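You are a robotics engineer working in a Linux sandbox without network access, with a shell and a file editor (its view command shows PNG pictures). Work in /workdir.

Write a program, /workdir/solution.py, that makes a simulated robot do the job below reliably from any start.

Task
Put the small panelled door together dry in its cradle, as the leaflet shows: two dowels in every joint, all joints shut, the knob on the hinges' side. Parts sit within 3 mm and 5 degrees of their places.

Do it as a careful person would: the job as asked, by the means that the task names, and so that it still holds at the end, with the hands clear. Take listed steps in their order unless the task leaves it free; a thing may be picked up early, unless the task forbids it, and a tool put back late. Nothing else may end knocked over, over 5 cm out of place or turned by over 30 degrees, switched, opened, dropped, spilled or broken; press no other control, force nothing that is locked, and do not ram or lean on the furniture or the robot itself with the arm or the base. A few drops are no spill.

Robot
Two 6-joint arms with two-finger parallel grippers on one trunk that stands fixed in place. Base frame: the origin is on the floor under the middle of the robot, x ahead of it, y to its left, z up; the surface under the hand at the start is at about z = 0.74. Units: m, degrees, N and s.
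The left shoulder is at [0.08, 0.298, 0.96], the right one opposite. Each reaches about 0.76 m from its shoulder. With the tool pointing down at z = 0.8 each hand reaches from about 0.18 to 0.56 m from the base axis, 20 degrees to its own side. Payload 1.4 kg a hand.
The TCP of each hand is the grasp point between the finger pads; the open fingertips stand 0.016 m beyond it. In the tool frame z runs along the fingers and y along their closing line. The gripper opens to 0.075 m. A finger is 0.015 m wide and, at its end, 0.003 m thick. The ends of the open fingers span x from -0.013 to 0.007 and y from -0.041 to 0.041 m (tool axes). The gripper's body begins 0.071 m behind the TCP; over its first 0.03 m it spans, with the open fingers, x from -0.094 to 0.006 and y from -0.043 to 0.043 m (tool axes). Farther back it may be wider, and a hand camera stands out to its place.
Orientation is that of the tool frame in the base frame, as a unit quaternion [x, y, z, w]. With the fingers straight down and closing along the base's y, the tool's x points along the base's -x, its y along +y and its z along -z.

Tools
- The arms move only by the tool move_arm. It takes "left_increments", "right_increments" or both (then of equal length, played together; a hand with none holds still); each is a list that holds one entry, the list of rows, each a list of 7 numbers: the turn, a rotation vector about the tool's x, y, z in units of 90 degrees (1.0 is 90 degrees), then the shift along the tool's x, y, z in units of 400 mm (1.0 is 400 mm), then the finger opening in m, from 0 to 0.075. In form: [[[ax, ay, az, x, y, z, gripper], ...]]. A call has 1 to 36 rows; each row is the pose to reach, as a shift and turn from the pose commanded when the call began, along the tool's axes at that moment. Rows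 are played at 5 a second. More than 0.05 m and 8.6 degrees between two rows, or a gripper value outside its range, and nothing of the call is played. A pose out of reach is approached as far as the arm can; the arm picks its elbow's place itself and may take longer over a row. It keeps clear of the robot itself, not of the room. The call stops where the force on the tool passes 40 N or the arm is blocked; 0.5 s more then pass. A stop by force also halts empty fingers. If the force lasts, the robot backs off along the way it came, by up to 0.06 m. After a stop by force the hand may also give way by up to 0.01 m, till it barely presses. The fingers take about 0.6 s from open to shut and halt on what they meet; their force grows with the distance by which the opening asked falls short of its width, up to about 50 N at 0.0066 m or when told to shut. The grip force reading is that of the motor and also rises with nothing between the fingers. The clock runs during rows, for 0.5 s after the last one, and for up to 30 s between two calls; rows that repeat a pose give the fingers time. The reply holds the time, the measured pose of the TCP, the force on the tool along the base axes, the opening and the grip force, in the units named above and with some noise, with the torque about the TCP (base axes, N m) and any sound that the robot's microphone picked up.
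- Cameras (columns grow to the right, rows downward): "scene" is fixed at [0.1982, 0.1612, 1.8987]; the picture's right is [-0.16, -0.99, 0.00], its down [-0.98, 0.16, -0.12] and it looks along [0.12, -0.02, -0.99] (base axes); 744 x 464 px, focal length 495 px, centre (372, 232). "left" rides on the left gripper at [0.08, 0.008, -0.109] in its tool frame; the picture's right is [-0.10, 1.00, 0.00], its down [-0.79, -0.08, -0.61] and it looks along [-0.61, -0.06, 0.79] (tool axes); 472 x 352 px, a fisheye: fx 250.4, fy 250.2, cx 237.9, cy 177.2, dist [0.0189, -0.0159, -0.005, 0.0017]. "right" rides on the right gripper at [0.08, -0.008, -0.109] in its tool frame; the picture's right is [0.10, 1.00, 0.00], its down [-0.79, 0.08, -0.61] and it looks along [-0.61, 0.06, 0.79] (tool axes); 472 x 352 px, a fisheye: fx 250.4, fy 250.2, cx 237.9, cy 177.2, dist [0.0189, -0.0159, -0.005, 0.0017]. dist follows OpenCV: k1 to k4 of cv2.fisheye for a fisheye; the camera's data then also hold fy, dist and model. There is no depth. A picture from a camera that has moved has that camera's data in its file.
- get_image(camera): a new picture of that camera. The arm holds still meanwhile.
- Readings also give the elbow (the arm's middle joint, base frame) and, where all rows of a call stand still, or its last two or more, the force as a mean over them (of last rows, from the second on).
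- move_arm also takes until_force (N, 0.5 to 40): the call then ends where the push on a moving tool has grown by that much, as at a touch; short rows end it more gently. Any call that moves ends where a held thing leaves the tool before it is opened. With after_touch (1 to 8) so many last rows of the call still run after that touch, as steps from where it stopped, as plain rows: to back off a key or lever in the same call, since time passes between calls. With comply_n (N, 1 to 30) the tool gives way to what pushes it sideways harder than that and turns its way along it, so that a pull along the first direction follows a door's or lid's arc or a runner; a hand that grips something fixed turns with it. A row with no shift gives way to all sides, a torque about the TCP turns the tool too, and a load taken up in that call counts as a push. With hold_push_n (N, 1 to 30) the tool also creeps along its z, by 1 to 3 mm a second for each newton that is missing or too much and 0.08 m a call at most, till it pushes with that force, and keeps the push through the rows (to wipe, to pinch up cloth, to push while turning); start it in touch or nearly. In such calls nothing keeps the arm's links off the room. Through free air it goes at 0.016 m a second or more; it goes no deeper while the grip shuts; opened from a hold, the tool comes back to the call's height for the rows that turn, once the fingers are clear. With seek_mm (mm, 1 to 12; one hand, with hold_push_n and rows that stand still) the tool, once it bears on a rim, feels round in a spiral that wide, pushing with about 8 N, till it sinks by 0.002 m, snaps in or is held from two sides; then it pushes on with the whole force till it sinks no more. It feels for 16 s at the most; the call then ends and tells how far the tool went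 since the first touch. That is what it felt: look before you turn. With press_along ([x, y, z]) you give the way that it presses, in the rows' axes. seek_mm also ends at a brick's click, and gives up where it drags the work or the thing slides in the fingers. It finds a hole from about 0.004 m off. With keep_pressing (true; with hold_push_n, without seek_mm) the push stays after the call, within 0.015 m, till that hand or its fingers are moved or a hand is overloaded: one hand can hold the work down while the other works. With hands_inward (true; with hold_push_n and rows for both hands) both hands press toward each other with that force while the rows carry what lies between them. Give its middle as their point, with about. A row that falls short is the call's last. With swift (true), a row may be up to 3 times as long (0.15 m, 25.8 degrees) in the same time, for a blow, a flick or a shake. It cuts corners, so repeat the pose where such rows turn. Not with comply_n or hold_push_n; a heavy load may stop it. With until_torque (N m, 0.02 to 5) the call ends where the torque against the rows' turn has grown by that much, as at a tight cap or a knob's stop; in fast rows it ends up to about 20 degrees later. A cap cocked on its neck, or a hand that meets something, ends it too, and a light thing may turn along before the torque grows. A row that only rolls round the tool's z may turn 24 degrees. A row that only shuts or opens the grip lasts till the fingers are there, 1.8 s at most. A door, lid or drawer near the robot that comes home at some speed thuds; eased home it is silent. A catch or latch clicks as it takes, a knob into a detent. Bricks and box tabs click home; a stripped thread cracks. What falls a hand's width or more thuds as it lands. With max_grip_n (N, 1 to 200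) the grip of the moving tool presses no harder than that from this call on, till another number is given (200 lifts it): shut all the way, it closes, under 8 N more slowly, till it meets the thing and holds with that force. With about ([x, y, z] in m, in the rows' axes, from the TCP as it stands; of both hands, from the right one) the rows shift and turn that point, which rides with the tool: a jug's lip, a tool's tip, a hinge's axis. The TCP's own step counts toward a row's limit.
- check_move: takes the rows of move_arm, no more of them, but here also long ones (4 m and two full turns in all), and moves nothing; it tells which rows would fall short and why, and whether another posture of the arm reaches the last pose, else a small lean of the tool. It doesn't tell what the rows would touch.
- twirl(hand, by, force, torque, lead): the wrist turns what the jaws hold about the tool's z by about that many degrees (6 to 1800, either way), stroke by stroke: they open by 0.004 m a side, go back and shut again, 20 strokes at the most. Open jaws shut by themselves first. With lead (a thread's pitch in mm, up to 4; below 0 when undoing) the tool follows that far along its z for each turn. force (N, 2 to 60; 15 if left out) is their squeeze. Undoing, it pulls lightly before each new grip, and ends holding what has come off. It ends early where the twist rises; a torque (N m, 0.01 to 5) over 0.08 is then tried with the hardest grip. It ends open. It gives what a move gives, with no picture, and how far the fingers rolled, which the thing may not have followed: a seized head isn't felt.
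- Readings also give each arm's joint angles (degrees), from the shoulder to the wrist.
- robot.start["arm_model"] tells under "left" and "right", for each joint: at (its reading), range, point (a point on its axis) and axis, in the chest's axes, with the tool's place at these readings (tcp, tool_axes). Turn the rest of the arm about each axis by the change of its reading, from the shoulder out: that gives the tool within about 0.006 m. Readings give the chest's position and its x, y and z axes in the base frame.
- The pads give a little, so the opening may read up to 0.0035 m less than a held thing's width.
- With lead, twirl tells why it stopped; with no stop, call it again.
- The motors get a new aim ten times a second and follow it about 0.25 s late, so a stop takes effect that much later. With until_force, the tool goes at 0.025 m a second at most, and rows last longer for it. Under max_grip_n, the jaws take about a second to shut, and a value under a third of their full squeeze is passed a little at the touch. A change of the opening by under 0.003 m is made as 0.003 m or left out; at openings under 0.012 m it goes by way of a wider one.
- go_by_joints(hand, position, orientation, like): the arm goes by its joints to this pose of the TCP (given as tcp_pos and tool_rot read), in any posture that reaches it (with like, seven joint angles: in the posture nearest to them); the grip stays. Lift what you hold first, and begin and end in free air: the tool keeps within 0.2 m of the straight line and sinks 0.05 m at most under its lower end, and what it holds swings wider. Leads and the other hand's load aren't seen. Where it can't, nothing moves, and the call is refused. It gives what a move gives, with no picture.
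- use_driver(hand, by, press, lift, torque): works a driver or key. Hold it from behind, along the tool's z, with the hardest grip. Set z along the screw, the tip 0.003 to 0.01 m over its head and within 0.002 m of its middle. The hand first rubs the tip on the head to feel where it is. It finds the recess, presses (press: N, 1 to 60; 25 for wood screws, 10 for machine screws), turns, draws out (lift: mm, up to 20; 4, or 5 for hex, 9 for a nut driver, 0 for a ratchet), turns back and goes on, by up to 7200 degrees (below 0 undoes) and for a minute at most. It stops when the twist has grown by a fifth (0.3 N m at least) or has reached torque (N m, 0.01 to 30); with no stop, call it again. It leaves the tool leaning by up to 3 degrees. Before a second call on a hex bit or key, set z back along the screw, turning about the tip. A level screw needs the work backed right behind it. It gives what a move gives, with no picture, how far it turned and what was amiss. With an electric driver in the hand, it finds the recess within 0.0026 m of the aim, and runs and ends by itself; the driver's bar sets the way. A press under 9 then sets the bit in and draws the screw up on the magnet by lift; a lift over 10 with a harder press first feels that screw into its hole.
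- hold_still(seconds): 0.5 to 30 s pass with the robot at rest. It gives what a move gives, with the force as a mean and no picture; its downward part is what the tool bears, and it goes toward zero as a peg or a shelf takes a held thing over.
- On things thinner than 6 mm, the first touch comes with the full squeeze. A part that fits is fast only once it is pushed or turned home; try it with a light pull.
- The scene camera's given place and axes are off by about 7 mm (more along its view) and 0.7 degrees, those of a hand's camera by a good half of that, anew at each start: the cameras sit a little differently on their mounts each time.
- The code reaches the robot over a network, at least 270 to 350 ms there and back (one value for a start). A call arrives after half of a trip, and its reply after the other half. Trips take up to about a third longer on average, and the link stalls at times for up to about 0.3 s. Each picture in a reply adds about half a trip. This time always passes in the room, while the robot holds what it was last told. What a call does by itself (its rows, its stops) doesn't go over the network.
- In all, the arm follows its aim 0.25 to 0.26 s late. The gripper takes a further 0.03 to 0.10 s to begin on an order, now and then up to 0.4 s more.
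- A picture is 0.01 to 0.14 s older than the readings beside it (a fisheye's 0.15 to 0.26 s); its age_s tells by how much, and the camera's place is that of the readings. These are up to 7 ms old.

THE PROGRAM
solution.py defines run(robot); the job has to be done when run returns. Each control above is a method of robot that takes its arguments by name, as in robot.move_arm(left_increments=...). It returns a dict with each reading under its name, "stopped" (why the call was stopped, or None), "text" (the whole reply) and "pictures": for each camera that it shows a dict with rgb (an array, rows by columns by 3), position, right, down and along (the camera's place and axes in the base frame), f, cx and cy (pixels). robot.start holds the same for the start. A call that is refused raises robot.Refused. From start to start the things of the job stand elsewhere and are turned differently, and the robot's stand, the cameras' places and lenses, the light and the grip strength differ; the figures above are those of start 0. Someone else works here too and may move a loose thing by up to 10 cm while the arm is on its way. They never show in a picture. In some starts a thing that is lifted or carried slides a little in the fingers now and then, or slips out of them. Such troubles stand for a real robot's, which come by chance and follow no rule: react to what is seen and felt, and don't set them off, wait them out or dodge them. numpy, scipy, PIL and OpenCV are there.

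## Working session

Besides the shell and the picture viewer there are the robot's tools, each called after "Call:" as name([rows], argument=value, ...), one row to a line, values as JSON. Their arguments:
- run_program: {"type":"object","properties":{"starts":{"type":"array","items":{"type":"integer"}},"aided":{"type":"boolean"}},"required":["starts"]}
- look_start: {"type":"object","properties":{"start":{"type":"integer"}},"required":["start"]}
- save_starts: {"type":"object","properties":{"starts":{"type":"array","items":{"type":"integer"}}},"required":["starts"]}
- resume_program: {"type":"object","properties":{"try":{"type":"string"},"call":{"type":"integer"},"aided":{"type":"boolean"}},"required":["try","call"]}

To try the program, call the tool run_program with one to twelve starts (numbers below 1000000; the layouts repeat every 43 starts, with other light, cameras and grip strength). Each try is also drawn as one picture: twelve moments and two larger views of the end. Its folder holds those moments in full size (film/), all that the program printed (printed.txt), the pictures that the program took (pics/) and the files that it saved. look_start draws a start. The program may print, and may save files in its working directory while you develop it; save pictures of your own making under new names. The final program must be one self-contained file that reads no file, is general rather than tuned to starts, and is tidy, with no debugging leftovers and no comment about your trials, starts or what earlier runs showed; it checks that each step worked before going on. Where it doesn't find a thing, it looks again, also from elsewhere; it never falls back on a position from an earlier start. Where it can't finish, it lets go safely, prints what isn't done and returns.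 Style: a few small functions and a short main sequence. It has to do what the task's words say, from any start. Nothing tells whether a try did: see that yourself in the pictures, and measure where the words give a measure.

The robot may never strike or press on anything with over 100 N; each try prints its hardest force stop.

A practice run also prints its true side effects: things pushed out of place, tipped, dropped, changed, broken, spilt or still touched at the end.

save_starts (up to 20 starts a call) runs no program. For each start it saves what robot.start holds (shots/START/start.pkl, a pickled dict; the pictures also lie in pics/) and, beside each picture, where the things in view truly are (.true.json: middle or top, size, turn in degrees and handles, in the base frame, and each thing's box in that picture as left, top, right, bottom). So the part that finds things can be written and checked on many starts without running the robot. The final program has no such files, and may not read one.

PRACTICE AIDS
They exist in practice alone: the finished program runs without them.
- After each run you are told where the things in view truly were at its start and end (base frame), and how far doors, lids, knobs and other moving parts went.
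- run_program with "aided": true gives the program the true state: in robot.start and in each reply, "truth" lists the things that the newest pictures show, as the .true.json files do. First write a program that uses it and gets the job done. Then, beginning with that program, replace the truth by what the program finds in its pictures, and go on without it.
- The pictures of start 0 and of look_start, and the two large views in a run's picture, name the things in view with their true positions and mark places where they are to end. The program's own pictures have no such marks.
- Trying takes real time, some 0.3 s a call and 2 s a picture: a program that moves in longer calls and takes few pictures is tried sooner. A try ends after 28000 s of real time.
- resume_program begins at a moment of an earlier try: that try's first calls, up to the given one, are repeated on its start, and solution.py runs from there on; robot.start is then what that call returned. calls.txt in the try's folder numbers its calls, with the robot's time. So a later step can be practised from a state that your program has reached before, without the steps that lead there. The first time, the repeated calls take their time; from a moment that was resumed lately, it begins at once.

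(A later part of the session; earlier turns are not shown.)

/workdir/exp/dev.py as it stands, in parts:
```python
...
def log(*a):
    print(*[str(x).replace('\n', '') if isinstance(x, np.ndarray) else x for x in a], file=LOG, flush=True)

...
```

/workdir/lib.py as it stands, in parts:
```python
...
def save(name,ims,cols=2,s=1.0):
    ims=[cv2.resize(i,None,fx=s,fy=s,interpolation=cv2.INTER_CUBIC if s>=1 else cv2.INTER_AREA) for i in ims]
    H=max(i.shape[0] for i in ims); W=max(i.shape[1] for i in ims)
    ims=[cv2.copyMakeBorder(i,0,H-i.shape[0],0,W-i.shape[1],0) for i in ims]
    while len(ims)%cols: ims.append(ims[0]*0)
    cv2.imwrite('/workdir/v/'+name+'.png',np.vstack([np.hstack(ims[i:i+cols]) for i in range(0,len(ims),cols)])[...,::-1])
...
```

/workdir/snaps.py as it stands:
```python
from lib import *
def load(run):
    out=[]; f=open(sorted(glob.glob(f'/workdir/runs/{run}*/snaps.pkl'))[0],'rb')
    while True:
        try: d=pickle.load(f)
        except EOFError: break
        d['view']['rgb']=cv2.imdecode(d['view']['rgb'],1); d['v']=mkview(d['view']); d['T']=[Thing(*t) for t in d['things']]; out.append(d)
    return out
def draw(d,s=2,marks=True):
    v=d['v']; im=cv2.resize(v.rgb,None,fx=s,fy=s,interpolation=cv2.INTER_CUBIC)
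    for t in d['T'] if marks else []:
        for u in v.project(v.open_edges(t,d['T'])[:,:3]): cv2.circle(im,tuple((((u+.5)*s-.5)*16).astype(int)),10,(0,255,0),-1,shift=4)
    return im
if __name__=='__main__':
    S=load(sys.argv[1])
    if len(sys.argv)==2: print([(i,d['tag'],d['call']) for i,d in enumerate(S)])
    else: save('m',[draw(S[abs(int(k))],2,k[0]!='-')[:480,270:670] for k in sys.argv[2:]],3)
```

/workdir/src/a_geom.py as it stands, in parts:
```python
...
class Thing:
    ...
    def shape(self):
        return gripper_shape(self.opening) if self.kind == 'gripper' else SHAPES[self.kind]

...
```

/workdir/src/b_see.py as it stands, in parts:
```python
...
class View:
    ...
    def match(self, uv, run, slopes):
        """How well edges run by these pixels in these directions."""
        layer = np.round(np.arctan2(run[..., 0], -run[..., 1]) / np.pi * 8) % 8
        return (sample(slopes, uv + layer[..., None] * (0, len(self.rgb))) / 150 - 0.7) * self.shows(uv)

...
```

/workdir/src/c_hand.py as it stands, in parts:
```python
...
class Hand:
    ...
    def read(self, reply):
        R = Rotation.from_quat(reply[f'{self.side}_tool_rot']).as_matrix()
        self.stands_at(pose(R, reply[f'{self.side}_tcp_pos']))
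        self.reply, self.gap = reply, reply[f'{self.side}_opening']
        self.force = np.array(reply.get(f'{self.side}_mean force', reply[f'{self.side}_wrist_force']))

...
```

```bash
cd /workdir && cat lastmove.py; python lastmove.py 045_start124 1 | cut -c1-200 | head -120
```

```text
import sys,re
txt=open(f'runs/{sys.argv[1]}/log.txt').read(); n=int(sys.argv[2]) if len(sys.argv)>2 else 1
for blk in [b for b in re.split(r'\n(?=(?:AGAIN )?MOVE)',txt)[1:] if 'TROUBLE' in b][:n]:
    for l in blk.split('\n'):
        if l.startswith(('    ','  sight','  locate','  seat','  hover')): continue
        print(l[:140])
        if l.startswith('TROUBLE'): break
MOVE @192 right dowel [ 123.8 -250.9   20.9] yaw 9 pitch 44 -> [  0. -11.  45.] yaw 45 pitch 44 cost 5.8
  truth new 197 dowel [545. 234. 785.] -46.0 1
  shut 8.4 [ 0.5  0.4 -1.4 -0.   0.2 -0. ]
  load [-0.3 -0.1 -0.5 -0.   0.1 -0. ] 0.4 31
  load [-0.1  0.2  0.1  0.   0.   0. ] 0.55 31
  SLID [-0.2  0.2 -1.1  0.   0.9  0. ] 0.58
  load [-0.1  0.1 -0.2  0.   0.   0. ] 0.44 34
  load [-0.1 -0.  -0.2  0.   0.  -0. ] 0.41 34
  press 7 0 [ 2.   1.1 20.1] [ 0.2 -0.4 -0. ] [1.1 0.7 7.6]
  press 13 12 [ 3.1  1.1 19.8] [ 0.3 -0.6 -0.3] [-3.1 -2.3  5.7]
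  press 3 0 [ 1.5  0.9 18.6] [ 0.2 -0.5 -0.1] [2.3 1.4 2.1]
  touch [ 0.2  1.5 -2. ] -0.41 -3.7
  press 0 0 [-0.6 -0.2 17.9] [-0.3  0.2  0. ] [-2.5 -1.9 -0.2]
  press 7 0 [ 0.3  0.6 19.7] [ 0.1 -0.3  0.1] [-0.1  0.   7.6]
  press 13 12 [ 0.8  0.1 19.9] [ 0.  -0.4 -0.2] [-2.3 -1.9  6.7]
  load [-0.1  0.  -0.2 -0.   0.   0. ] 0.76 38
  load [-0.   0.   0.1 -0.   0.   0. ] 0.58 38
  SLID [-0.1  0.  -7.9 -0.1  0.5  0. ] 0.7
  press 7 0 [-2.8 -1.3 13.2] [-0.2  0.4  0.1] [1.4 1.2 7.7]
  press 16 12 [ 2.5  1.8 12.5] [ 0.4 -0.6 -0.2] [-0.1  0.8  7.2]
   !! 245 stopped in row 25 (right hand): the arm was blocked; the commanded pose is now the measured one []
  press 19 12 [10.9 10.1 11. ] [ 2.  -2.1 -0.2] [ 0.9  0.  -0.3]
  trouble in a move: the dowel has strayed from its place
TROUBLE the dowel has strayed from its place @ 246 
```

```bash
cd /workdir && ./L 045_start124 | cut -c1-170 | grep -v '^  load\|^  shut\|^  truth new' | sed -n 1,400p | grep -n 'MOVE\|TROUBLE\|!!\|trouble' | head -70; ls runs/045_start124; cat exp/dev.py | head -120
```

```text
5:MOVE @78 left dowel [ 83.  -25.5  20.6] yaw -15 pitch 32 -> [  0. 136.  45.] yaw -0 pitch 32 cost 5.2
20:MOVE @116 right dowel [ 174.3 -408.2   20.9] yaw -2 pitch 44 -> [   0. -136.   45.] yaw 30 pitch 44 cost 7.8
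35:MOVE @154 left dowel [ -70.2 -138.9   20.3] yaw -28 pitch 20 -> [  0. 114.  45.] yaw -0 pitch 20 cost 3.4
48:MOVE @192 right dowel [ 123.8 -250.9   20.9] yaw 9 pitch 44 -> [  0. -11.  45.] yaw 45 pitch 44 cost 5.8
71:   !! 245 stopped in row 25 (right hand): the arm was blocked; the commanded pose is now the measured one []
73:  trouble in a move: the dowel has strayed from its place
74:TROUBLE the dowel has strayed from its place @ 246 
85:TROUBLE a part has come out of the door @ 329 
95:AGAIN MOVE @416 left dowel [ -0.5 136.   47.7] yaw -75 pitch 20 -> [  0. 136.  45.] yaw -75 pitch 20 cost 2.4
102:AGAIN MOVE @435 left dowel [  -0.2 -136.1   47.6] yaw -30 pitch 32 -> [   0. -136.   45.] yaw -30 pitch 32 cost 2.7
112:AGAIN MOVE @462 left dowel [ -0.1 135.9  47.1] yaw -75 pitch 20 -> [  0. 136.  45.] yaw -75 pitch 20 cost 2.6
122:MOVE @489 right dowel [ 108.4 -428.5   20.5] yaw -6 pitch 32 -> [   0. -114.   45.] yaw -0 pitch 32 cost 5.1
134:MOVE @526 left dowel [-116.4 -292.6   20.3] yaw -47 pitch 32 -> [ 0. 11. 45.] yaw -15 pitch 32 cost 5.1
149:MOVE @566 left dowel [ -79.  -210.4   20. ] yaw -50 pitch 32 -> [  0. -11.  45.] yaw -0 pitch 32 cost 4.7
169:MOVE @612 left middle rail [103.8 189.   55. ] yaw 38 pitch 40 -> [  0.   0. 100.] yaw -0 pitch 40 cost 3.0
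182:MOVE @647 left end rail [-27.9 373.9  55. ] yaw 40 pitch 15 -> [  0. 125. 100.] yaw -0 pitch 15 cost 1.2
194:MOVE @682 left end rail [140.4 325.8  55. ] yaw -11 pitch 52 -> table [ -81.9 -239.8   55. ] yaw -0 pitch 52 cost 5.2
199:MOVE @713 left end rail [ -79.4 -241.7   55. ] yaw -90 pitch 40 -> [   0. -125.  100.] yaw -0 pitch 40 cost 3.5
216:MOVE @757 left panel [-149.2  231.6   66.4] yaw -106 pitch -40 -> [  0.  -62.5  99. ] yaw 90 pitch -40 cost 15.0
243:MOVE @806 left panel [-114.9  346.4   66.2] yaw 73 pitch 24 -> [ 0.  62.5 99. ] yaw -90 pitch 24 cost 17.0
279:MOVE @868 right dowel [ -58.8 -498.1   20.5] yaw -3 pitch 32 -> [   0. -136.  155.] yaw 30 pitch 32 cost 4.7
297:MOVE @910 left dowel [-237.9 -434.6   20.4] yaw -63 pitch 44 -> [  0. 136. 155.] yaw -0 pitch 44 cost 6.8
312:MOVE @950 left dowel [ -83.1 -301.7   20.1] yaw -20 pitch 44 -> [   0. -114.  155.] yaw -45 pitch 44 cost 6.3
325:MOVE @986 right dowel [ -79.1 -406.4   20.4] yaw 7 pitch 44 -> [  0. -11. 155.] yaw 45 pitch 44 cost 8.3
353:MOVE @1046 right dowel [-133.8 -463.1   20.5] yaw -11 pitch 53 -> [  0.  11. 155.] yaw 15 pitch 53 cost 13.2
382:TROUBLE no dowel is within reach @ 1108 
399:AGAIN MOVE @1192 left dowel [ -0.4 135.9 157.1] yaw -15 pitch 20 -> [  0. 136. 155.] yaw -15 pitch 20 cost 1.8
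calls.txt
film
film.png
log.txt
pics
printed.txt
snaps.pkl
solution.py
state_1046.pkl
state_1108.pkl
state_116.pkl
state_1185.pkl
state_1296.pkl
state_154.pkl
state_192.pkl
state_319.pkl
state_406.pkl
state_526.pkl
state_566.pkl
state_602.pkl
state_647.pkl
state_682.pkl
state_713.pkl
state_749.pkl
state_78.pkl
state_806.pkl
state_861.pkl
state_910.pkl
state_950.pkl
state_986.pkl


# ---------------------------------------------------------------- development harness
import pickle, time, sys, traceback, json, resource
LOG = open('log.txt', 'w')
UNIT = np.array([MM] * 3 + [DEG] * 3)
np.set_printoptions(precision=1, suppress=True, linewidth=200)
REC = None
LIMIT = 1800
def log(*a):
    print(*[str(x).replace('\n', '') if isinstance(x, np.ndarray) else x for x in a], file=LOG, flush=True)

class Recorder:
    def __init__(self, robot, first=0):
        global REC
        self.robot, self.count, self.truth, self.time = robot, first, None, 0
        self.start, self.Refused, REC = robot.start, robot.Refused, self
    def __getattr__(self, name):
        def call(**kw):
            self.count += 1
            if self.count > LIMIT: raise RuntimeError('call limit')
            reply = getattr(self.robot, name)(**kw)
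            self.truth, self.time = reply.get('truth', self.truth), reply.get('time', self.time)
            if 'truth' in reply and name == 'get_image': watch(reply['truth'])
            if reply.get('stopped') or 'ound' in reply.get('text', ''): log('   !!', self.count, reply.get('stopped'), [l for l in reply['text'].split('\n') if 'ound' in l])
            return reply
        return call

SEEN = []
NAMES = {'fluted dowel': 'dowel', 'twin-grooved rail': 'middle rail', 'plywood door panel': 'panel', 'slotted block': 'stand', 'dowel holder': 'rack'}
JOB = None
def watch(truth):
    for t in truth:
        kind, c = NAMES.get(t['name'], t['name']), np.array(t['centre'])
        if kind in SHAPES and not any(k == kind and length(c - p) < 0.003 for k, p in SEEN):
            tips = [(h.foot @ forward(h.q))[:3, 3] for h in JOB.hands if h.load] if JOB else []
            if not any(length(c - p) < 0.12 for p in tips):
                if JOB and JOB.surveys: log('  truth new', REC.count, kind, c * 1000, t['yaw'], t['tilt'])
                SEEN.append((kind, c))
def compare(job):
    log('stock', [(t.kind[:3], *(t.at / MM).round().astype(int).tolist(), *([round(np.arccos(min(1, abs(t.T[2, 2]))) / DEG)] if abs(t.T[2, 2]) < .99 else [])) for t in job.loose], len(job.loose), 'dowels', sum(t.kind == 'dowel' for t in job.loose))

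SNAPS = open('snaps.pkl', 'wb')
def snap(tag, view, things):
    ok, png = cv2.imencode('.png', view.rgb)
    pickle.dump(dict(tag=tag, call=REC.count, truth=REC.truth, things=[(t.kind, t.T.copy()) for t in things],
                     view=dict(rgb=png, T=view.T, focal=view.focal, centre=view.centre, fisheye=view.fisheye, gripper=(view.gripper.T, view.gripper.opening))), SNAPS)
    SNAPS.flush()

def checkpoint(job):
    th = lambda ts: [(t.kind, t.T, 0, t.shades) for t in ts]
    hands = [{k: v for k, v in h.__dict__.items() if k not in ('robot', 'reply', 'sightings', 'load')} | dict(sightings=list(h.sightings.items()), load=h.load and (h.load.kind, h.load.T)) for h in job.hands]
    more = {k: v for k, v in job.__dict__.items() if k not in ('hands', 'busy', 'door', 'loose', 'steps', 'trunk')}
    pickle.dump(dict(hands=hands, busy=job.busy and job.busy.side, door=th(job.door[2:]), loose=th(job.loose), more=more, trunk=job.trunk and job.trunk.T), open(f'state_{REC.count}.pkl', 'wb'))
    log('== checkpoint', REC.count, 't=%.0f' % REC.time, 'rss', resource.getrusage(0).ru_maxrss // 1024, 'cpu %.0f' % time.process_time())

def restore(robot, run, call):
    S = pickle.load(open(f'/workdir/runs/{run}/state_{call}.pkl', 'rb'))
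    job = Job(Recorder(robot, call))
    for h, d in zip(job.hands, S['hands']):
        h.__dict__.update(d); h.sightings = {(*v['q'], *v['torques'], *v['lag']) if isinstance(v, dict) else v: s for v, s in d.get('sightings', [])}; h.load = d['load'] and Thing(*d['load'])
        if h.side == S['busy']: job.busy = h
    job.door += [min(sum(job.steps, []), key=lambda g: length(g.at - T[:3, 3])) for _, T, *_ in S['door']]; job.loose = [Thing(*t) for t in S['loose']]
    job.trunk = Thing('trunk', S['trunk']) if S.get('trunk') is not None else None
    job.surveys = 1; job.__dict__.update(S['more'])
    global JOB; JOB = job
    return job

def angles(T):
    z = T[:3, 2]; return 'yaw %.0f pitch %.0f' % (np.arctan2(-T[0, 1], T[1, 1]) / DEG, np.arctan2(-T[2, 0], -T[2, 2]) / DEG)
def describe(m, goals):
    return f'MOVE @{REC.count} {m.hand.side} {m.thing.kind} {m.thing.at / MM} {angles(m.start)} -> {"" if m.goal in goals else "table "}{m.goal.at / MM} {angles(m.end)} cost {m.cost:.1f}'

def guarded(f):
    def run(robot):
        try:
            f(robot)
        except Exception:
            log(traceback.format_exc()); print(traceback.format_exc().splitlines()[-1])
    return run
```

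```bash
cd /workdir && ./L 045_start124 | cut -c1-220 | grep -v '^  load\|^  shut' | sed -n '/TROUBLE the dowel has strayed/,/MOVE @489/p' | head -70; echo ......; ./L 045_start124 | cut -c1-260 | grep -v '^  load\|^  shut' | sed -n '/MOVE @1046/,$p' | tail -50
```

```text
TROUBLE the dowel has strayed from its place @ 246 
  truth new 255 dowel [609. 128. 745.] 103.0 90
left 11 23 [-497.1  179.9  219. ] [ 0.   0.8 -0.7 -2.2 -0.2 -0.9]
right 11 21 [-495.5 -420.4  220. ] [-0.   0.2 -0.7 -1.8  0.7  0.6]
stock [('mid', 104, 190, 55), ('end', 140, 326, 55), ('end', -28, 374, 55), ('dow', -79, -406, 20), ('dow', -116, -293, 20), ('dow', -79, -210, 21), ('dow', -134, -463, 2
== checkpoint 319 t=680 rss 298 cpu 111
  locate [-0.   0.7 -0.9  0.1  0.  -0. ] 0.85 509
  locate [-0.2  0.6 -0.4  0.1 -0.  -0. ] 0.82 501
  seen dowel [136.  45.] 2.3 [-0.5  0.   2.6 -0.  -0.  -0. ] 0.96 47
  seen dowel [-136.   45.] 2.6 [-0.2 -0.   2.5  0.  -0.   0. ] 0.97 43
  seen dowel [114.  45.] -0.5 [-0.4  0.  -0.1 -0.  -0.   0. ] 0.83 44
  seen dowel [-11.  45.] -6.7 [-0.  -0.1 -1.7  0.   0.  -0. ] 0.27 41
TROUBLE a part has come out of the door @ 329 
left 12 35 [-496.9  180.1  218.8] [ 0.   0.7 -0.7 -2.2 -0.2 -0.9]
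right 12 33 [-495.6 -420.4  220.4] [-0.   0.2 -0.6 -1.9  0.7  0.6]
stock [('mid', 104, 189, 55), ('end', 140, 326, 55), ('end', -28, 374, 55), ('dow', -79, -406, 20), ('dow', -116, -293, 20), ('dow', -79, -210, 20), ('dow', -134, -463, 2
== checkpoint 406 t=898 rss 306 cpu 193
  locate [-0.7 -0.1 -1.   0.1 -0.  -0.1] 0.88 490
  locate [-0.5 -0.  -0.1  0.1 -0.1 -0.1] 0.88 483
  seen dowel [136.  45.] 2.4 [-0.5  0.   2.7 -0.  -0.  -0. ] 0.96 47
  seen dowel [-136.   45.] 2.0 [-0.2 -0.1  2.6  0.  -0.   0. ] 0.94 36
  seen dowel [114.  45.] -0.7 [-0.4 -0.1  0.  -0.  -0.  -0. ] 0.85 39
AGAIN MOVE @416 left dowel [ -0.5 136.   47.7] yaw -75 pitch 20 -> [  0. 136.  45.] yaw -75 pitch 20 cost 2.4
  hover [ 0.3 -0.3 -0.1  0.  -0.   0.2] 0.53 30
  hover [ 0.1 -0.3 -0.1  0.  -0.   0.1] 0.52 30
  press 16 12 [0.9 0.4 3.3] [ 0.1 -0.3 -0.4] [0.8 0.  8.9]
  press 19 12 [0.9 0.8 3.2] [ 0.2 -0.4 -0.6] [-0.9  0.4  7.5]
  press 22 12 [1.3 0.8 2.9] [ 0.2 -0.4 -0.7] [-1.9 -0.4  7.8]
  press 0 0 [0.4 0.5 2.2] [ 0.3 -0.1 -0.4] [0.7 0.2 0.4]
AGAIN MOVE @435 left dowel [  -0.2 -136.1   47.6] yaw -30 pitch 32 -> [   0. -136.   45.] yaw -30 pitch 32 cost 2.7
  hover [ 1.2 -0.   0.2  0.  -0.   0.1] 0.71 28
  press 16 12 [ 0.5 -1.7  3.3] [-0.2 -0.3 -0.7] [-0.9  1.4  7.3]
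  press 19 12 [ 0.5 -1.7  3. ] [-0.1 -0.1 -0.5] [-0.8  1.2  8. ]
  press 0 0 [-0.6 -1.3  1.7] [-0.2  0.1 -0.3] [ 0.8 -0.5  0.2]
  locate [-0.5  0.  -0.9  0.1 -0.  -0.1] 0.89 479
  locate [-0.6  0.6 -0.2  0.1 -0.1 -0. ] 0.87 490
  seen dowel [114.  45.] -0.8 [-0.5 -0.1 -0.   0.  -0.  -0. ] 0.76 49
  seen dowel [136.  45.] 1.7 [-0.1 -0.1  2.1 -0.  -0.  -0. ] 0.95 43
  seen dowel [-136.   45.] 1.3 [ 0.  -0.3  0.9  0.   0.  -0. ] 0.97 31
AGAIN MOVE @462 left dowel [ -0.1 135.9  47.1] yaw -75 pitch 20 -> [  0. 136.  45.] yaw -75 pitch 20 cost 2.6
  hover [ 0.5  0.1 -0.  -0.   0.   0. ] 0.5 28
  hover [ 0.5  0.1 -0.  -0.   0.  -0. ] 0.55 28
  press 16 12 [0.9 0.7 1.3] [ 0.1 -0.4 -0.5] [-1.3  0.6  8. ]
  press 0 0 [0.4 0.9 0.1] [ 0.1 -0.2 -0.4] [1.3 0.2 0.4]
  truth new 484 dowel [545. 256. 785.] -91.0 0
  locate [-0.1  0.4 -0.9  0.1 -0.  -0.1] 0.92 491
  locate [-0.4 -0.  -0.3  0.1 -0.1 -0.1] 0.88 488
  seen dowel [114.  45.] -0.5 [-0.4 -0.1 -0.1 -0.  -0.  -0. ] 0.86 41
  seen dowel [-136.   45.] 0.8 [ 0.  -0.2  1.   0.   0.  -0. ] 0.97 36
  seen dowel [136.  45.] -0.3 [-0.2  0.1 -0.3 -0.  -0.  -0. ] 0.89 47
MOVE @489 right dowel [ 108.4 -428.5   20.5] yaw -6 pitch 32 -> [   0. -114.   45.] yaw -0 pitch 32 cost 5.1
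......
  locate [ 0.8 -0.3 -1.1  0.   0.2 -0.2] 0.69 1133
  locate [ 1.9 -0.8 -0.7  0.1  0.2 -0.1] 0.65 1108
  seen middle rail [  0. 100.] -0.1 [-0.2 -0.2  0.3 -0.1 -0.1  0.2] 0.61 344
  seen end rail [125. 100.] -0.0 [-0.1  0.2 -0.   0.  -0.   0.2] 0.74 357
  seen end rail [-125.  100.] -0.6 [-0.1 -0.  -0.3 -0.1  0.   0.2] 0.79 339
  seen panel [-62.5  99. ] 0.1 [-0.3 -0.3  0.7  0.  -0.1 -0.1] 0.61 227
  seen panel [62.5 99. ] 0.2 [-0.6  0.4  1.  -0.  -0.1 -0.1] 0.6 227
  seen dowel [-136.  155.] -1.6 [ 0.1  0.2 -1.3 -0.   0.   0. ] 0.98 44
  seen dowel [136. 155.] 1.8 [-0.4 -0.1  2.1  0.  -0.  -0. ] 0.93 45
  seen dowel [-114.  155.] -1.2 [-0.2 -0.2 -0.3  0.  -0.  -0. ] 0.79 52
  seen dowel [-11. 155.] -0.9 [ 0.1  0.3 -0.7 -0.   0.   0. ] 0.98 40
  seen dowel [ 11. 155.] -1.6 [-0.1  0.3 -1.  -0.  -0.  -0. ] 1.0 29
AGAIN MOVE @1192 left dowel [ -0.4 135.9 157.1] yaw -15 pitch 20 -> [  0. 136. 155.] yaw -15 pitch 20 cost 1.8
  hover [-0.8  0.3  0.2 -0.   0.   0. ] 0.76 28
  press 16 12 [ 0.6 -0.9  0.3] [-0.  -0.2 -0.7] [-5.2  1.3  5.6]
  press 19 12 [ 0.7 -0.6  0.5] [ 0.1 -0.2 -0.9] [1.  0.2 8.9]
  press 0 0 [-0.1  0.6 -0.9] [ 0.  -0.1 -0.5] [-0.3 -0.1  0.1]
  truth new 1211 dowel [544. 256. 894.] 64.0 1
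  locate [ 1.  -0.3 -0.9  0.   0.1 -0.1] 0.68 1133
  locate [ 1.7  0.2 -0.8  0.1  0.2 -0.1] 0.67 1117
  seen middle rail [  0. 100.] -0.1 [-0.2 -0.1  0.2 -0.1 -0.   0.3] 0.61 345
  seen end rail [125. 100.] -0.1 [-0.3  0.1  0.3 -0.  -0.1  0.9] 0.76 359
  seen end rail [-125.  100.] -0.5 [-0.  -0.  -0.4 -0.   0.   0.2] 0.79 339
  seen panel [-62.5  99. ] 0.1 [ 0.1 -0.3  0.2  0.1  0.  -0.2] 0.61 227
  seen panel [62.5 99. ] 0.7 [-0.6 -0.5  1.2  0.1 -0.1 -0.1] 0.65 227
  seen dowel [-136.  155.] -1.6 [ 0.2  0.1 -1.3  0.  -0.   0. ] 1.0 44
  seen dowel [-114.  155.] -0.7 [-0.1 -0.2 -0.3  0.  -0.  -0. ] 0.87 52
  seen dowel [-11. 155.] -1.1 [ 0.1  0.3 -0.9 -0.   0.   0. ] 0.98 41
  seen dowel [ 11. 155.] -1.3 [-0.1  0.4 -1.1 -0.  -0.  -0. ] 0.97 29
  seen dowel [136. 155.] -0.4 [-0.7  0.4 -0.6 -0.  -0.   0. ] 0.89 47
TROUBLE a dowel is missing @ 1215 
left 13 60 [-496.7  180.2  218.5] [ 0.   0.6 -0.6 -2.2 -0.2 -0.8]
right 12 56 [-495.9 -420.4  220.7] [-0.   0.3 -0.6 -1.9  0.7  0.7]
stock [('lea', 229, -257, 10), ('rac', 20, -325, 11), ('kno', -165, -168, 23), ('sta', -133, 289, 14)] 4 dowels 0
== checkpoint 1296 t=2725 rss 309 cpu 430
  locate [ 0.7 -0.8 -0.8  0.1  0.1 -0.1] 0.67 1135
  locate [ 1.7  0.  -0.8  0.1  0.2 -0. ] 0.67 1112
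  seen middle rail [  0. 100.] -0.2 [-0.2 -0.1  0.2 -0.  -0.   0.4] 0.6 344
  seen end rail [125. 100.] -0.5 [-0.3  0.2  0.3 -0.  -0.1  0.9] 0.75 360
  seen end rail [-125.  100.] -0.8 [-0.  -0.1 -0.4 -0.1 -0.   0.2] 0.8 339
  seen panel [-62.5  99. ] -0.2 [-0.5  0.   0.9  0.1 -0.1 -0.1] 0.62 227
  seen panel [62.5 99. ] 0.6 [ 0.3  0.1  0.   0.   0.  -0.2] 0.63 227
  seen dowel [-136.  155.] -1.6 [ 0.   0.2 -1.2  0.  -0.   0. ] 0.96 45
  seen dowel [-114.  155.] -0.9 [-0.2 -0.2 -0.2  0.  -0.  -0. ] 0.91 52
  seen dowel [-11. 155.] -0.8 [ 0.1  0.3 -1.  -0.   0.   0. ] 0.93 44
  seen dowel [ 11. 155.] -1.3 [-0.1  0.4 -1.1 -0.  -0.  -0. ] 0.97 29
  seen dowel [136. 155.] -0.9 [-0.7  0.4 -0.7 -0.  -0.   0. ] 0.88 43
TROUBLE a dowel is missing @ 1303 
FINISHED False
END [['dowel'], ['knob stile']]
```

View /workdir/runs/045_start124/film.png

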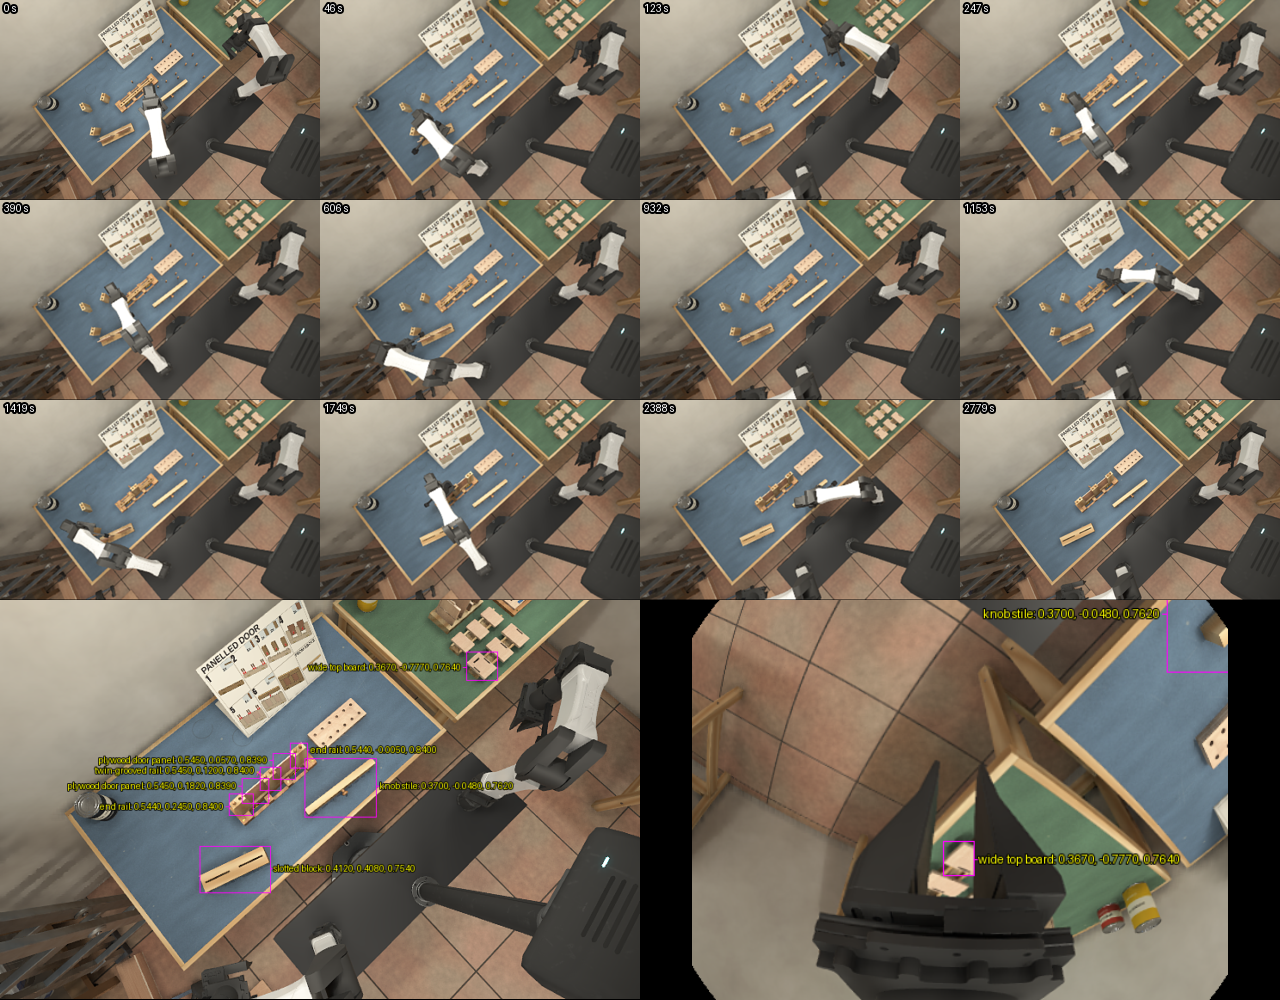

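```bash
cd /workdir && cat > t64.py <<'E'
import re,sys,glob,numpy as np
rows=[]
for f in sorted(sum([glob.glob(f'runs/{r}_start*/log.txt') for r in sys.argv[1:]],[])):
    txt=open(f).read()
    for blk in re.split(r'\n(?=(?:AGAIN )?MOVE)',txt)[1:]:
        h=blk.split('\n')[0]
        if 'dowel' not in h or 'table' in h or h.startswith('AGAIN'): continue
        blk=blk.split('== checkpoint')[0].split('TROUBLE')[0]
        seq=[]
        for l in blk.split('\n'):
            m=re.match(r'  press (\d+) (\d+) \[([^\]]*)\]',l)
            if m: seq.append('%s:%.1f'%(m[1],float(m[3].split()[2])))
            m=re.match(r'  SLID \[([^\]]*)\] ([\d.]+)',l)
            if m and abs(float(m[1].split()[2]))>2.5: seq.append('SLID%s'%m[1].split()[2])
            if l.startswith('  touch'): seq.append('T%s'%l.split()[-1])
        rows.append((f.split('/')[1],h.split()[1],seq))
import collections
first=0
for r in rows:
    s=r[2]
    n7=sum(x.startswith('7:') for x in s)
    if n7==1 and not any('SLID' in x for x in s): first+=1
    else: print(r[0][4:],r[1],' '.join(s)[:230])
print(first,len(rows))
a=[]
for r in rows:
    s=[x for x in r[2] if ':' in x]
    for i,x in enumerate(s[:-1]):
        if x.startswith('7:'): a.append((float(x[2:]),int(s[i+1].split(':')[0]),float(s[i+1].split(':')[1])))
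a=np.array(a)
for F in (13,16):
    b=a[a[:,1]==F]; print(F,len(b)); 
    for lo in range(0,24,2):
        c=b[(b[:,0]>=lo)&(b[:,0]<lo+2)]
        if len(c): print(' touch',lo,len(c),np.percentile(c[:,0]-c[:,2],[0,10,50,90,100]).round(1))
E
python t64.py 045
```

```text
start101 @109 SLID-5. 7:18.0 13:18.0 3:17.1 T-4.0 0:17.0 7:18.1 13:18.2 7:19.5 13:11.5 16:6.7 19:1.6 22:1.5 0:0.3
start107 @78 
start107 @170 7:14.4 13:14.0 3:14.1 T-4.0 0:14.2 7:14.3 13:14.5 7:13.0 16:-0.5 19:-1.2 0:-1.8
start107 @226 
start107 @1000 
start112 @116 7:21.7 13:21.6 3:21.0 T-1.0 0:20.6 7:19.9 13:13.9 16:9.0 19:1.4 22:-0.2 25:-1.2 0:-2.3
start112 @245 7:22.5 3:21.2 T1.3 0:20.5 7:17.4 13:7.8 16:2.0 19:2.1 0:-0.9
start118 @78 SLID2.6 7:15.4 13:7.3 16:2.5 19:2.2 0:0.7
start122 @574 7:21.1 13:21.7 3:20.3 T1.5 0:23.0 7:16.2 13:10.4 16:4.8 19:-0.3 22:-0.4 0:-1.8
start122 @667 7:20.6 13:21.0 3:20.3 T2.5 0:22.8 7:14.8 13:2.2 16:-0.8 19:-1.6 0:-2.3
start122 @720 7:22.9 3:21.9 T0.6 0:21.5 7:22.7 3:21.8 T0.5 0:21.2 7:22.9 3:21.9 T0.2 0:21.1 7:22.6 3:21.8 T0.3 0:20.9 7:22.6 3:21.7 T0.6 0:20.9 7:22.7 3:22.1 T0.5 0:21.2 7:22.2 13:22.6 3:21.4 T0.5 0:20.7 7:22.5 3:21.9 T0.6 0:21.2 7:22.5 13:22.4
start122 @996 7:19.5 13:19.6 3:18.6 T-4.0 0:18.3 7:19.5 13:19.8 7:19.7 13:11.0 16:3.2 19:2.4 0:1.3
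start123 @688 SLID-2.6 7:20.4 13:20.1 3:19.3 T2.7 0:17.8 7:16.4 13:15.7 7:17.0 13:17.6 3:16.1 T-4.0 0:15.1 7:17.0 13:16.3 7:18.6 13:18.8 3:17.5 T-4.0 0:17.4 7:18.5 13:18.4 7:14.6 13:7.8 16:-0.5 19:-1.3 0:-3.2
start124 @116 SLID4.3 7:19.9 13:12.5 16:5.5 19:5.0 22:4.6 25:5.0 0:2.4
start124 @192 7:20.1 13:19.8 3:18.6 T-3.7 0:17.9 7:19.7 13:19.9 SLID-7.9 7:13.2 16:12.5 19:11.0
start124 @868 7:21.8 13:22.0 3:21.2 T1.8 0:19.4 7:16.6 13:3.3 16:0.7 19:0.0 0:-1.2
start124 @986 7:20.9 13:20.6 3:19.1 T-1.9 0:18.9 7:20.4 13:20.9 7:21.2 13:12.1 16:6.8 19:-0.6 22:-0.9 0:-3.1
start124 @1046 7:22.0 13:22.3 3:20.6 T0.7 0:20.9 7:21.8 13:22.8 3:20.6 T0.7 0:17.1 7:16.7 13:9.1 16:1.5 19:-0.7 22:-1.3 0:-3.8
start125 @490 
start125 @581 
start126 @664 SLID4.2 7:20.4 13:9.4 16:7.0 19:6.8 22:6.8 25:6.7 25:6.6 25:6.4 0:6.2
start127 @78 SLID3.4 7:20.3 13:13.0 16:9.1 19:1.4 22:-0.0 25:-0.2 0:-0.1
start127 @198 7:21.1 13:21.0 3:20.6 T1.1 0:20.5 7:18.2 13:9.6 16:0.0 19:-1.6 22:-2.5 0:-2.9
start127 @287 SLID4.8 7:18.3 13:12.8 16:5.5 19:3.4 22:3.2 0:3.2
start127 @806 7:15.8 13:15.9 3:15.2 T-4.0 0:15.0 7:15.7 13:16.1 7:13.7 16:1.1 19:-0.4 22:-0.4 0:-1.0
start132 @186 7:20.5 13:20.4 3:18.1 T-2.4 0:17.6 7:18.3 13:12.2 16:7.1 19:1.0 22:-1.4 25:-4.5
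start132 @268 7:22.4 13:22.7 3:21.7 T0.7 0:21.0 7:19.8 13:10.4 16:0.6 19:-0.6 22:-1.2 0:-3.0
start132 @698 7:22.8 3:22.2 T0.8 0:21.4 7:19.8 13:12.0 16:5.0 19:0.5 22:-0.1 0:-2.8
start132 @746 7:22.3 13:22.8 3:21.8 T0.8 0:21.0 7:16.8 13:4.7 16:1.7 19:1.6 0:-0.7
start138 @713 7:20.7 13:20.8 3:20.0 T-0.9 0:18.5 7:15.7 13:9.1 16:1.9 19:1.6 0:0.3
114 144
13 164
 touch 14 19 [-0.4 -0.1  7.1 13.3 14.8]
 touch 16 43 [-0.6  4.5  6.5 11.9 15. ]
 touch 18 64 [-0.3  1.4  6.1  8.3 10. ]
 touch 20 33 [-1.  -0.4  6.2  8.7 13.5]
 touch 22 5 [-0.5 -0.5 -0.3 -0.1  0.1]
16 4
 touch 12 4 [ 0.7  4.3 13.  14.6 15.1]
```

```bash
cd /workdir && cat t38.py | head -40; OMP_NUM_THREADS=1 python t38.py 045_start124:205:245:load && ls -la v/m.png
```

```text
from snaps import *
import sys
out=[]
for spec in sys.argv[1:]:
    run,a,b,tag=spec.split(':'); S=load(run); sel=[d for d in S if int(a)<=d['call']<=int(b) and d['tag']==tag]
    out+=[draw(sel[0],1.3,m) for m in (0,1)]
save('m',out,2)
-rw-r--r-- 1 agent agent 747295 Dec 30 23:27 v/m.png
```

```bash
cd /workdir && for s in "107 170" "127 806" "123 688" "122 720"; do set -- $s; echo "=== $s"; awk "/^MOVE @$2 /{f=1;print;next} /^MOVE|^TROUBLE/{f=0} f" runs/045_start$1/log.txt | grep -v '^    \|^  sight\|^  locate\|^  seat' | cut -c1-120 | head -34; done
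```

```text
=== 107 170
MOVE @170 right dowel [ 101.2 -330.1    5. ] yaw -57 pitch 44 -> [   0. -136.   45.] yaw -60 pitch -46 cost 13.7
  hover [ 2.5 -0.3  0.1 -0.  -0.  -1.2] 0.85 48
  shut 8.5 [ 1.   0.2  1.   0.1 -0.1 -0. ]
  load [ 0.   0.6  0.3  0.1 -0.2  0.4] 0.5 6
  load [ 0.4  0.1 -0.3  0.  -0.5 -0. ] 0.5 16
  load [ 0.2 -0.1 -0.  -0.  -0.   0. ] 0.19 16
  SLID [ 0.1 -0.1 -2.5 -0.1  0.4  0. ] 0.51
  load [ 0. -0. -0.  0. -0. -0.] 0.52 15
  press 7 0 [ 1.1 -0.5 14.4] [-0.1 -0.4  0.1] [-0.6  0.1  6.9]
  press 13 12 [ 0.3  0.5 14. ] [ 0.3 -0.1 -0.2] [0.5 0.9 8.5]
  press 3 0 [-0.2 -0.4 14.1] [ 0.  -0.   0.1] [-0.9 -0.2  2.6]
  touch [ 0.  -1.5 -5.8] -0.97 -4.0
  press 0 0 [ 0.3 -0.4 14.2] [-0. -0.  0.] [-0.5  0.1 -0.6]
  press 7 0 [ 1.3  0.  14.3] [ 0.1 -0.2 -0. ] [-0.1 -0.2  7.7]
  press 13 12 [ 0.5  0.4 14.5] [ 0.3  0.  -0.1] [1.8 0.3 5.9]
  load [ 0.   0.1  0.  -0.  -0.  -0. ] 0.62 17
  load [ 0.   0.1  0.   0.  -0.  -0. ] 0.5 16
  press 7 0 [ 1.6  0.1 13. ] [-0.  -0.8  0.2] [-0.3  1.3  5.5]
  press 16 12 [ 2.8 -2.2 -0.5] [-1.1 -1.2  0.3] [-1.3  0.5  5.1]
  press 19 12 [ 1.5  0.8 -1.2] [ 0.2 -0.6 -0. ] [-2.8  0.1  8.8]
  press 0 0 [ 1.1  0.3 -1.8] [-0.  -0.3 -0. ] [-0.8 -0.2  0. ]
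== checkpoint 226 t=483 rss 297 cpu 138
=== 127 806
MOVE @806 right dowel [ 128.7 -371.6   16.2] yaw -33 pitch 30 -> [   0. -136.  155.] yaw 30 pitch 20 cost 3.4
  hover [ 1.9 -1.3  0.6  4.9 13.5  0.4] 0.79 48
  shut 8.6 [-0.2 -0.2 -0.8  0.2  0.2  0.1]
  load [0.1 0.3 0.2 0.1 0.1 0. ] 0.79 30
  load [-0.1 -0.  -0.1 -0.1 -0.  -0. ] 0.5 26
  SLID [-0.  -0.  -0.1 -0.1  0.  -0. ] 0.54
  load [-0.  -0.1 -0.  -0.   0.  -0. ] 0.58 26
  load [ 0.1  0.   0.1  0.  -0.   0. ] 0.62 26
  press 7 0 [-0.2  0.5 15.8] [-0. -0. -0.] [1.1 0.8 7.2]
  press 13 12 [-0.1  0.3 15.9] [ 0.  -0.2 -0.1] [2.  0.9 8. ]
  press 3 0 [-0.6  0.6 15.2] [-0.1  0.3 -0.1] [-1.9 -0.6  1.7]
  touch [-0.5  0.2 -4.7] -0.71 -4.0
  press 0 0 [-0.2 -0.3 15. ] [-0.   0.3 -0.2] [ 0.2  0.3 -0.1]
  press 7 0 [-0.8 -1.2 15.7] [ 0.2 -0.2 -0.3] [0.7 0.4 6.8]
  press 13 12 [ 0.1 -1.  16.1] [-0.3 -0.3 -0.1] [2.3 1.  9.1]
  load [-0.  -0.  -0.1  0.  -0.   0. ] 0.69 31
  load [-0.   0.  -0.1  0.  -0.   0. ] 0.54 31
  press 7 0 [-0.3 -0.8 13.7] [-0.1 -0.2  0. ] [0.7 0.7 5. ]
  press 16 12 [-2.  -1.1  1.1] [-0.5  1.  -0.1] [-0.2  0.   2.4]
  press 19 12 [ 2.6  1.2 -0.4] [ 0.2 -0.5 -0.3] [-3.1 -0.6  6.9]
  press 22 12 [ 3.2  0.5 -0.4] [ 0.1 -0.7 -0.9] [-0.9 -0.1  8.9]
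  press 0 0 [ 1.7  0.8 -1. ] [ 0.1 -0.4 -0. ] [0.7 0.7 0.3]
== checkpoint 862 t=1753 rss 315 cpu 253
=== 123 688
MOVE @688 right dowel [ 118.7 -235.5   20.6] yaw 17 pitch 44 -> [  0. 114. 155.] yaw 60 pitch 44 cost 5.8
  truth new 693 dowel [394. 256. 894.] 10.0 2
  hover [ 2.6  1.4  0.8 -0.   0.   0. ] 0.58 48
  hover [3.  1.6 0.8 0.  0.  0. ] 0.5 48
  shut 8.6 [-0.4  0.2  0.6 -0.1  0.1 -0.1]
  load [-0.1 -0.1 -0.1 -0.   0.  -0. ] 0.4 33
  load [-0.1  0.2  0.  -0.   0.1  0. ] 0.42 33
  SLID [-0.1  0.2 -2.6  0.   0.6  0. ] 0.5
  load [-0.  -0.  -0.1  0.   0.  -0. ] 0.41 38
  load [ 0.1 -0.   0.2 -0.  -0.  -0. ] 0.44 38
  press 7 0 [-1.   2.2 20.4] [0.8 0.1 0.4] [1.4 2.4 8.5]
  press 13 12 [-3.8  0.  20.1] [0.1 0.6 0.5] [-3.7 -5.7  5.6]
  press 3 0 [-2.4  0.4 19.3] [0.1 0.3 0.3] [-1.3 -1.9  2.4]
  touch [-3.5 -5.2  1.5] -0.45 2.7
  press 0 0 [-1.5 -0.5 17.8] [-0.4  0.2  0.1] [0.9 1.8 0.5]
  press 7 0 [-2.9 -1.  16.4] [-0.4  0.5  0.3] [-0.7 -0.2  7. ]
  press 13 12 [-3.5  1.  15.7] [-0.1  0.5  0.1] [-4.1 -6.7  7.2]
  load [ 0. -0.  0. -0. -0. -0.] 0.43 35
  load [-0. -0.  0.  0. -0. -0.] 0.41 35
  press 7 0 [-2.5  1.6 17. ] [0.3 0.4 0.4] [-0.1  0.6  6.9]
  press 13 12 [-2.5  1.6 17.6] [0.2 0.3 0.1] [1.6 4.  9.1]
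  press 3 0 [-2.5  0.3 16.1] [-0.   0.3  0. ] [0.2 0.5 2.2]
  touch [-3.  -0.2 -4.9] -0.44 -4.0
  press 0 0 [-2.1  0.8 15.1] [-0.   0.3  0.1] [-0.3 -0.4 -0.2]
  press 7 0 [-2.5  1.9 17. ] [0.6 0.1 0.2] [0.6 1.8 8. ]
  press 13 12 [-3.6  1.1 16.3] [0.1 0.5 0.4] [-3.8 -5.6  6.4]
  load [-0.   0.2 -0.   0.   0.   0. ] 0.45 38
  load [ 0.   0.1  0.1  0.  -0.   0. ] 0.54 38
  press 7 0 [-2.5 -0.  18.6] [-0.   0.5  0.3] [-0.7 -0.9  6.2]
  press 13 12 [-2.6  1.1 18.8] [0.4 0.3 0.2] [-0.1 -0.3  8.4]
  press 3 0 [-2.2 -0.3 17.5] [ 0.   0.2 -0. ] [0.1 0.4 3.4]
  touch [-3.9 -2.  -3.1] -0.44 -4.0
  press 0 0 [-1.8 -0.4 17.4] [-0.1  0.1  0.1] [0.9 2.  0.5]
  press 7 0 [-2.5  1.  18.5] [0.4 0.1 0.3] [0.4 1.8 8.4]
=== 122 720
MOVE @720 left dowel [ -63.2 -337.4   19.5] yaw -83 pitch 53 -> [  0.  11. 155.] yaw -60 pitch 53 cost 10.6
  hover [-0.2 -0.   1.9  0.1  0.1  0. ] 0.69 48
  shut 8.6 [-0.5 -0.7 -0.2 -0.1 -0.  -0. ]
  load [ 0.4 -0.   0.4 -0.  -0.1 -0. ] 0.38 34
  load [-0.1 -0.2 -0.  -0.1  0.2 -0. ] 0.56 32
  SLID [-0.1 -0.2  2.1 -0.1  0.2 -0. ] 0.78
  load [-0.   0.1 -0.   0.   0.   0. ] 0.72 29
  load [-0.  0.  0. -0. -0.  0.] 0.71 30
  press 7 0 [ 4.5  0.6 22.9] [ 0.  -1.1  0. ] [-0.  -0.7  6.6]
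  press 3 0 [ 3.4  0.5 21.9] [-0.  -0.7  0. ] [-0.8 -0.4  1.7]
  touch [ 3.3 -0.2  0.3] -0.25 0.6
  press 0 0 [ 1.9  0.4 21.5] [-0.  -0.1  0.1] [ 1.  -0.  -0.1]
  load [-0.  -0.   0.1 -0.  -0.  -0. ] 0.68 30
  load [-0.  0.  0. -0. -0.  0.] 0.71 29
  press 7 0 [ 2.4 -0.8 22.7] [-0.1 -0.7 -0.1] [ 0.4 -0.3  7.3]
  press 3 0 [ 1.2 -0.5 21.8] [ 0.  -0.3 -0.2] [ 0.  -0.   2.4]
  touch [ 1.  -0.7  0.2] -0.25 0.5
  press 0 0 [ 1.2 -0.5 21.2] [ 0.  -0.3 -0. ] [0.5 0.1 0.2]
  load [-0.   0.   0.1 -0.  -0.   0. ] 0.69 28
  load [-0. -0.  0. -0. -0. -0.] 0.72 29
  press 7 0 [ 2.3 -0.6 22.9] [-0.2 -0.8 -0.1] [-0.5 -0.2  7.1]
  press 3 0 [ 1.3 -0.3 21.9] [-0.1 -0.2 -0.1] [ 0.3 -0.1  2.5]
  touch [-0.5  0.4  0.1] -0.24 0.2
  press 0 0 [ 1.3 -0.3 21.1] [-0.1 -0.2  0. ] [1.3 0.1 0.4]
  load [-0.  0.  0. -0. -0.  0.] 0.6 29
  load [ 0.   0.1 -0.   0.  -0.   0. ] 0.67 29
  press 7 0 [ 2.6 -1.2 22.6] [-0.3 -0.6 -0.1] [-0.8 -0.3  7.2]
  press 3 0 [ 1.9 -1.2 21.8] [-0.3 -0.3 -0. ] [-0.9 -0.3  2.2]
  touch [1.6 0.2 0.1] -0.24 0.3
  press 0 0 [ 1.6 -1.1 20.9] [-0.3 -0.2  0. ] [-0.7  0.1 -0.5]
  load [-0.  -0.1  0.1 -0.  -0.  -0. ] 0.57 28
  load [-0. -0.  0. -0. -0. -0.] 0.64 29
  press 7 0 [ 3.5 -0.5 22.6] [ 0.  -0.6 -0.1] [-1.  -0.3  6.3]
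  press 3 0 [ 2.3 -0.6 21.7] [-0.  -0.4 -0. ] [-0.6 -0.3  1.8]
```

```bash
cd /workdir && grep -n "def levelled" -A6 src/*.py; cat snaps.py | head -40; cat > t65.py <<'E'
from snaps import *
import sys
run,a,b=sys.argv[1:4]
S=load(run); sel=[d for d in S if int(a)<=d['call']<=int(b) and d['tag']=='load']
print([d['call'] for d in sel])
out=[]
for d in sel[-4:]:
    for m in (0,1):
        im=draw(d,3,m); 
        out.append(im)
print(out[0].shape)
h,w=out[0].shape[:2]
out=[o[int(h*.25):int(h*.65),int(w*.38):int(w*.64)] for o in out]
save('m',out,4)
E
OMP_NUM_THREADS=1 python t65.py 045_start124 192 245
```

```text
src/a_geom.py:95:def levelled(T):
src/a_geom.py-96-    """The upright pose at the same place whose y has the same heading."""
src/a_geom.py-97-    return pose(rz(np.arctan2(-T[0, 1], T[1, 1])), T[:3, 3])
src/a_geom.py-98-
src/a_geom.py-99-
src/a_geom.py-100-def carry(T, points):
src/a_geom.py-101-    """Points moved by a pose, or by each of many."""
from lib import *
def load(run):
    out=[]; f=open(sorted(glob.glob(f'/workdir/runs/{run}*/snaps.pkl'))[0],'rb')
    while True:
        try: d=pickle.load(f)
        except EOFError: break
        d['view']['rgb']=cv2.imdecode(d['view']['rgb'],1); d['v']=mkview(d['view']); d['T']=[Thing(*t) for t in d['things']]; out.append(d)
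    return out
def draw(d,s=2,marks=True):
    v=d['v']; im=cv2.resize(v.rgb,None,fx=s,fy=s,interpolation=cv2.INTER_CUBIC)
    for t in d['T'] if marks else []:
        for u in v.project(v.open_edges(t,d['T'])[:,:3]): cv2.circle(im,tuple((((u+.5)*s-.5)*16).astype(int)),10,(0,255,0),-1,shift=4)
    return im
if __name__=='__main__':
    S=load(sys.argv[1])
    if len(sys.argv)==2: print([(i,d['tag'],d['call']) for i,d in enumerate(S)])
    else: save('m',[draw(S[abs(int(k))],2,k[0]!='-')[:480,270:670] for k in sys.argv[2:]],3)
[208, 211, 215, 220, 236, 239]
(1056, 1416, 3)
```

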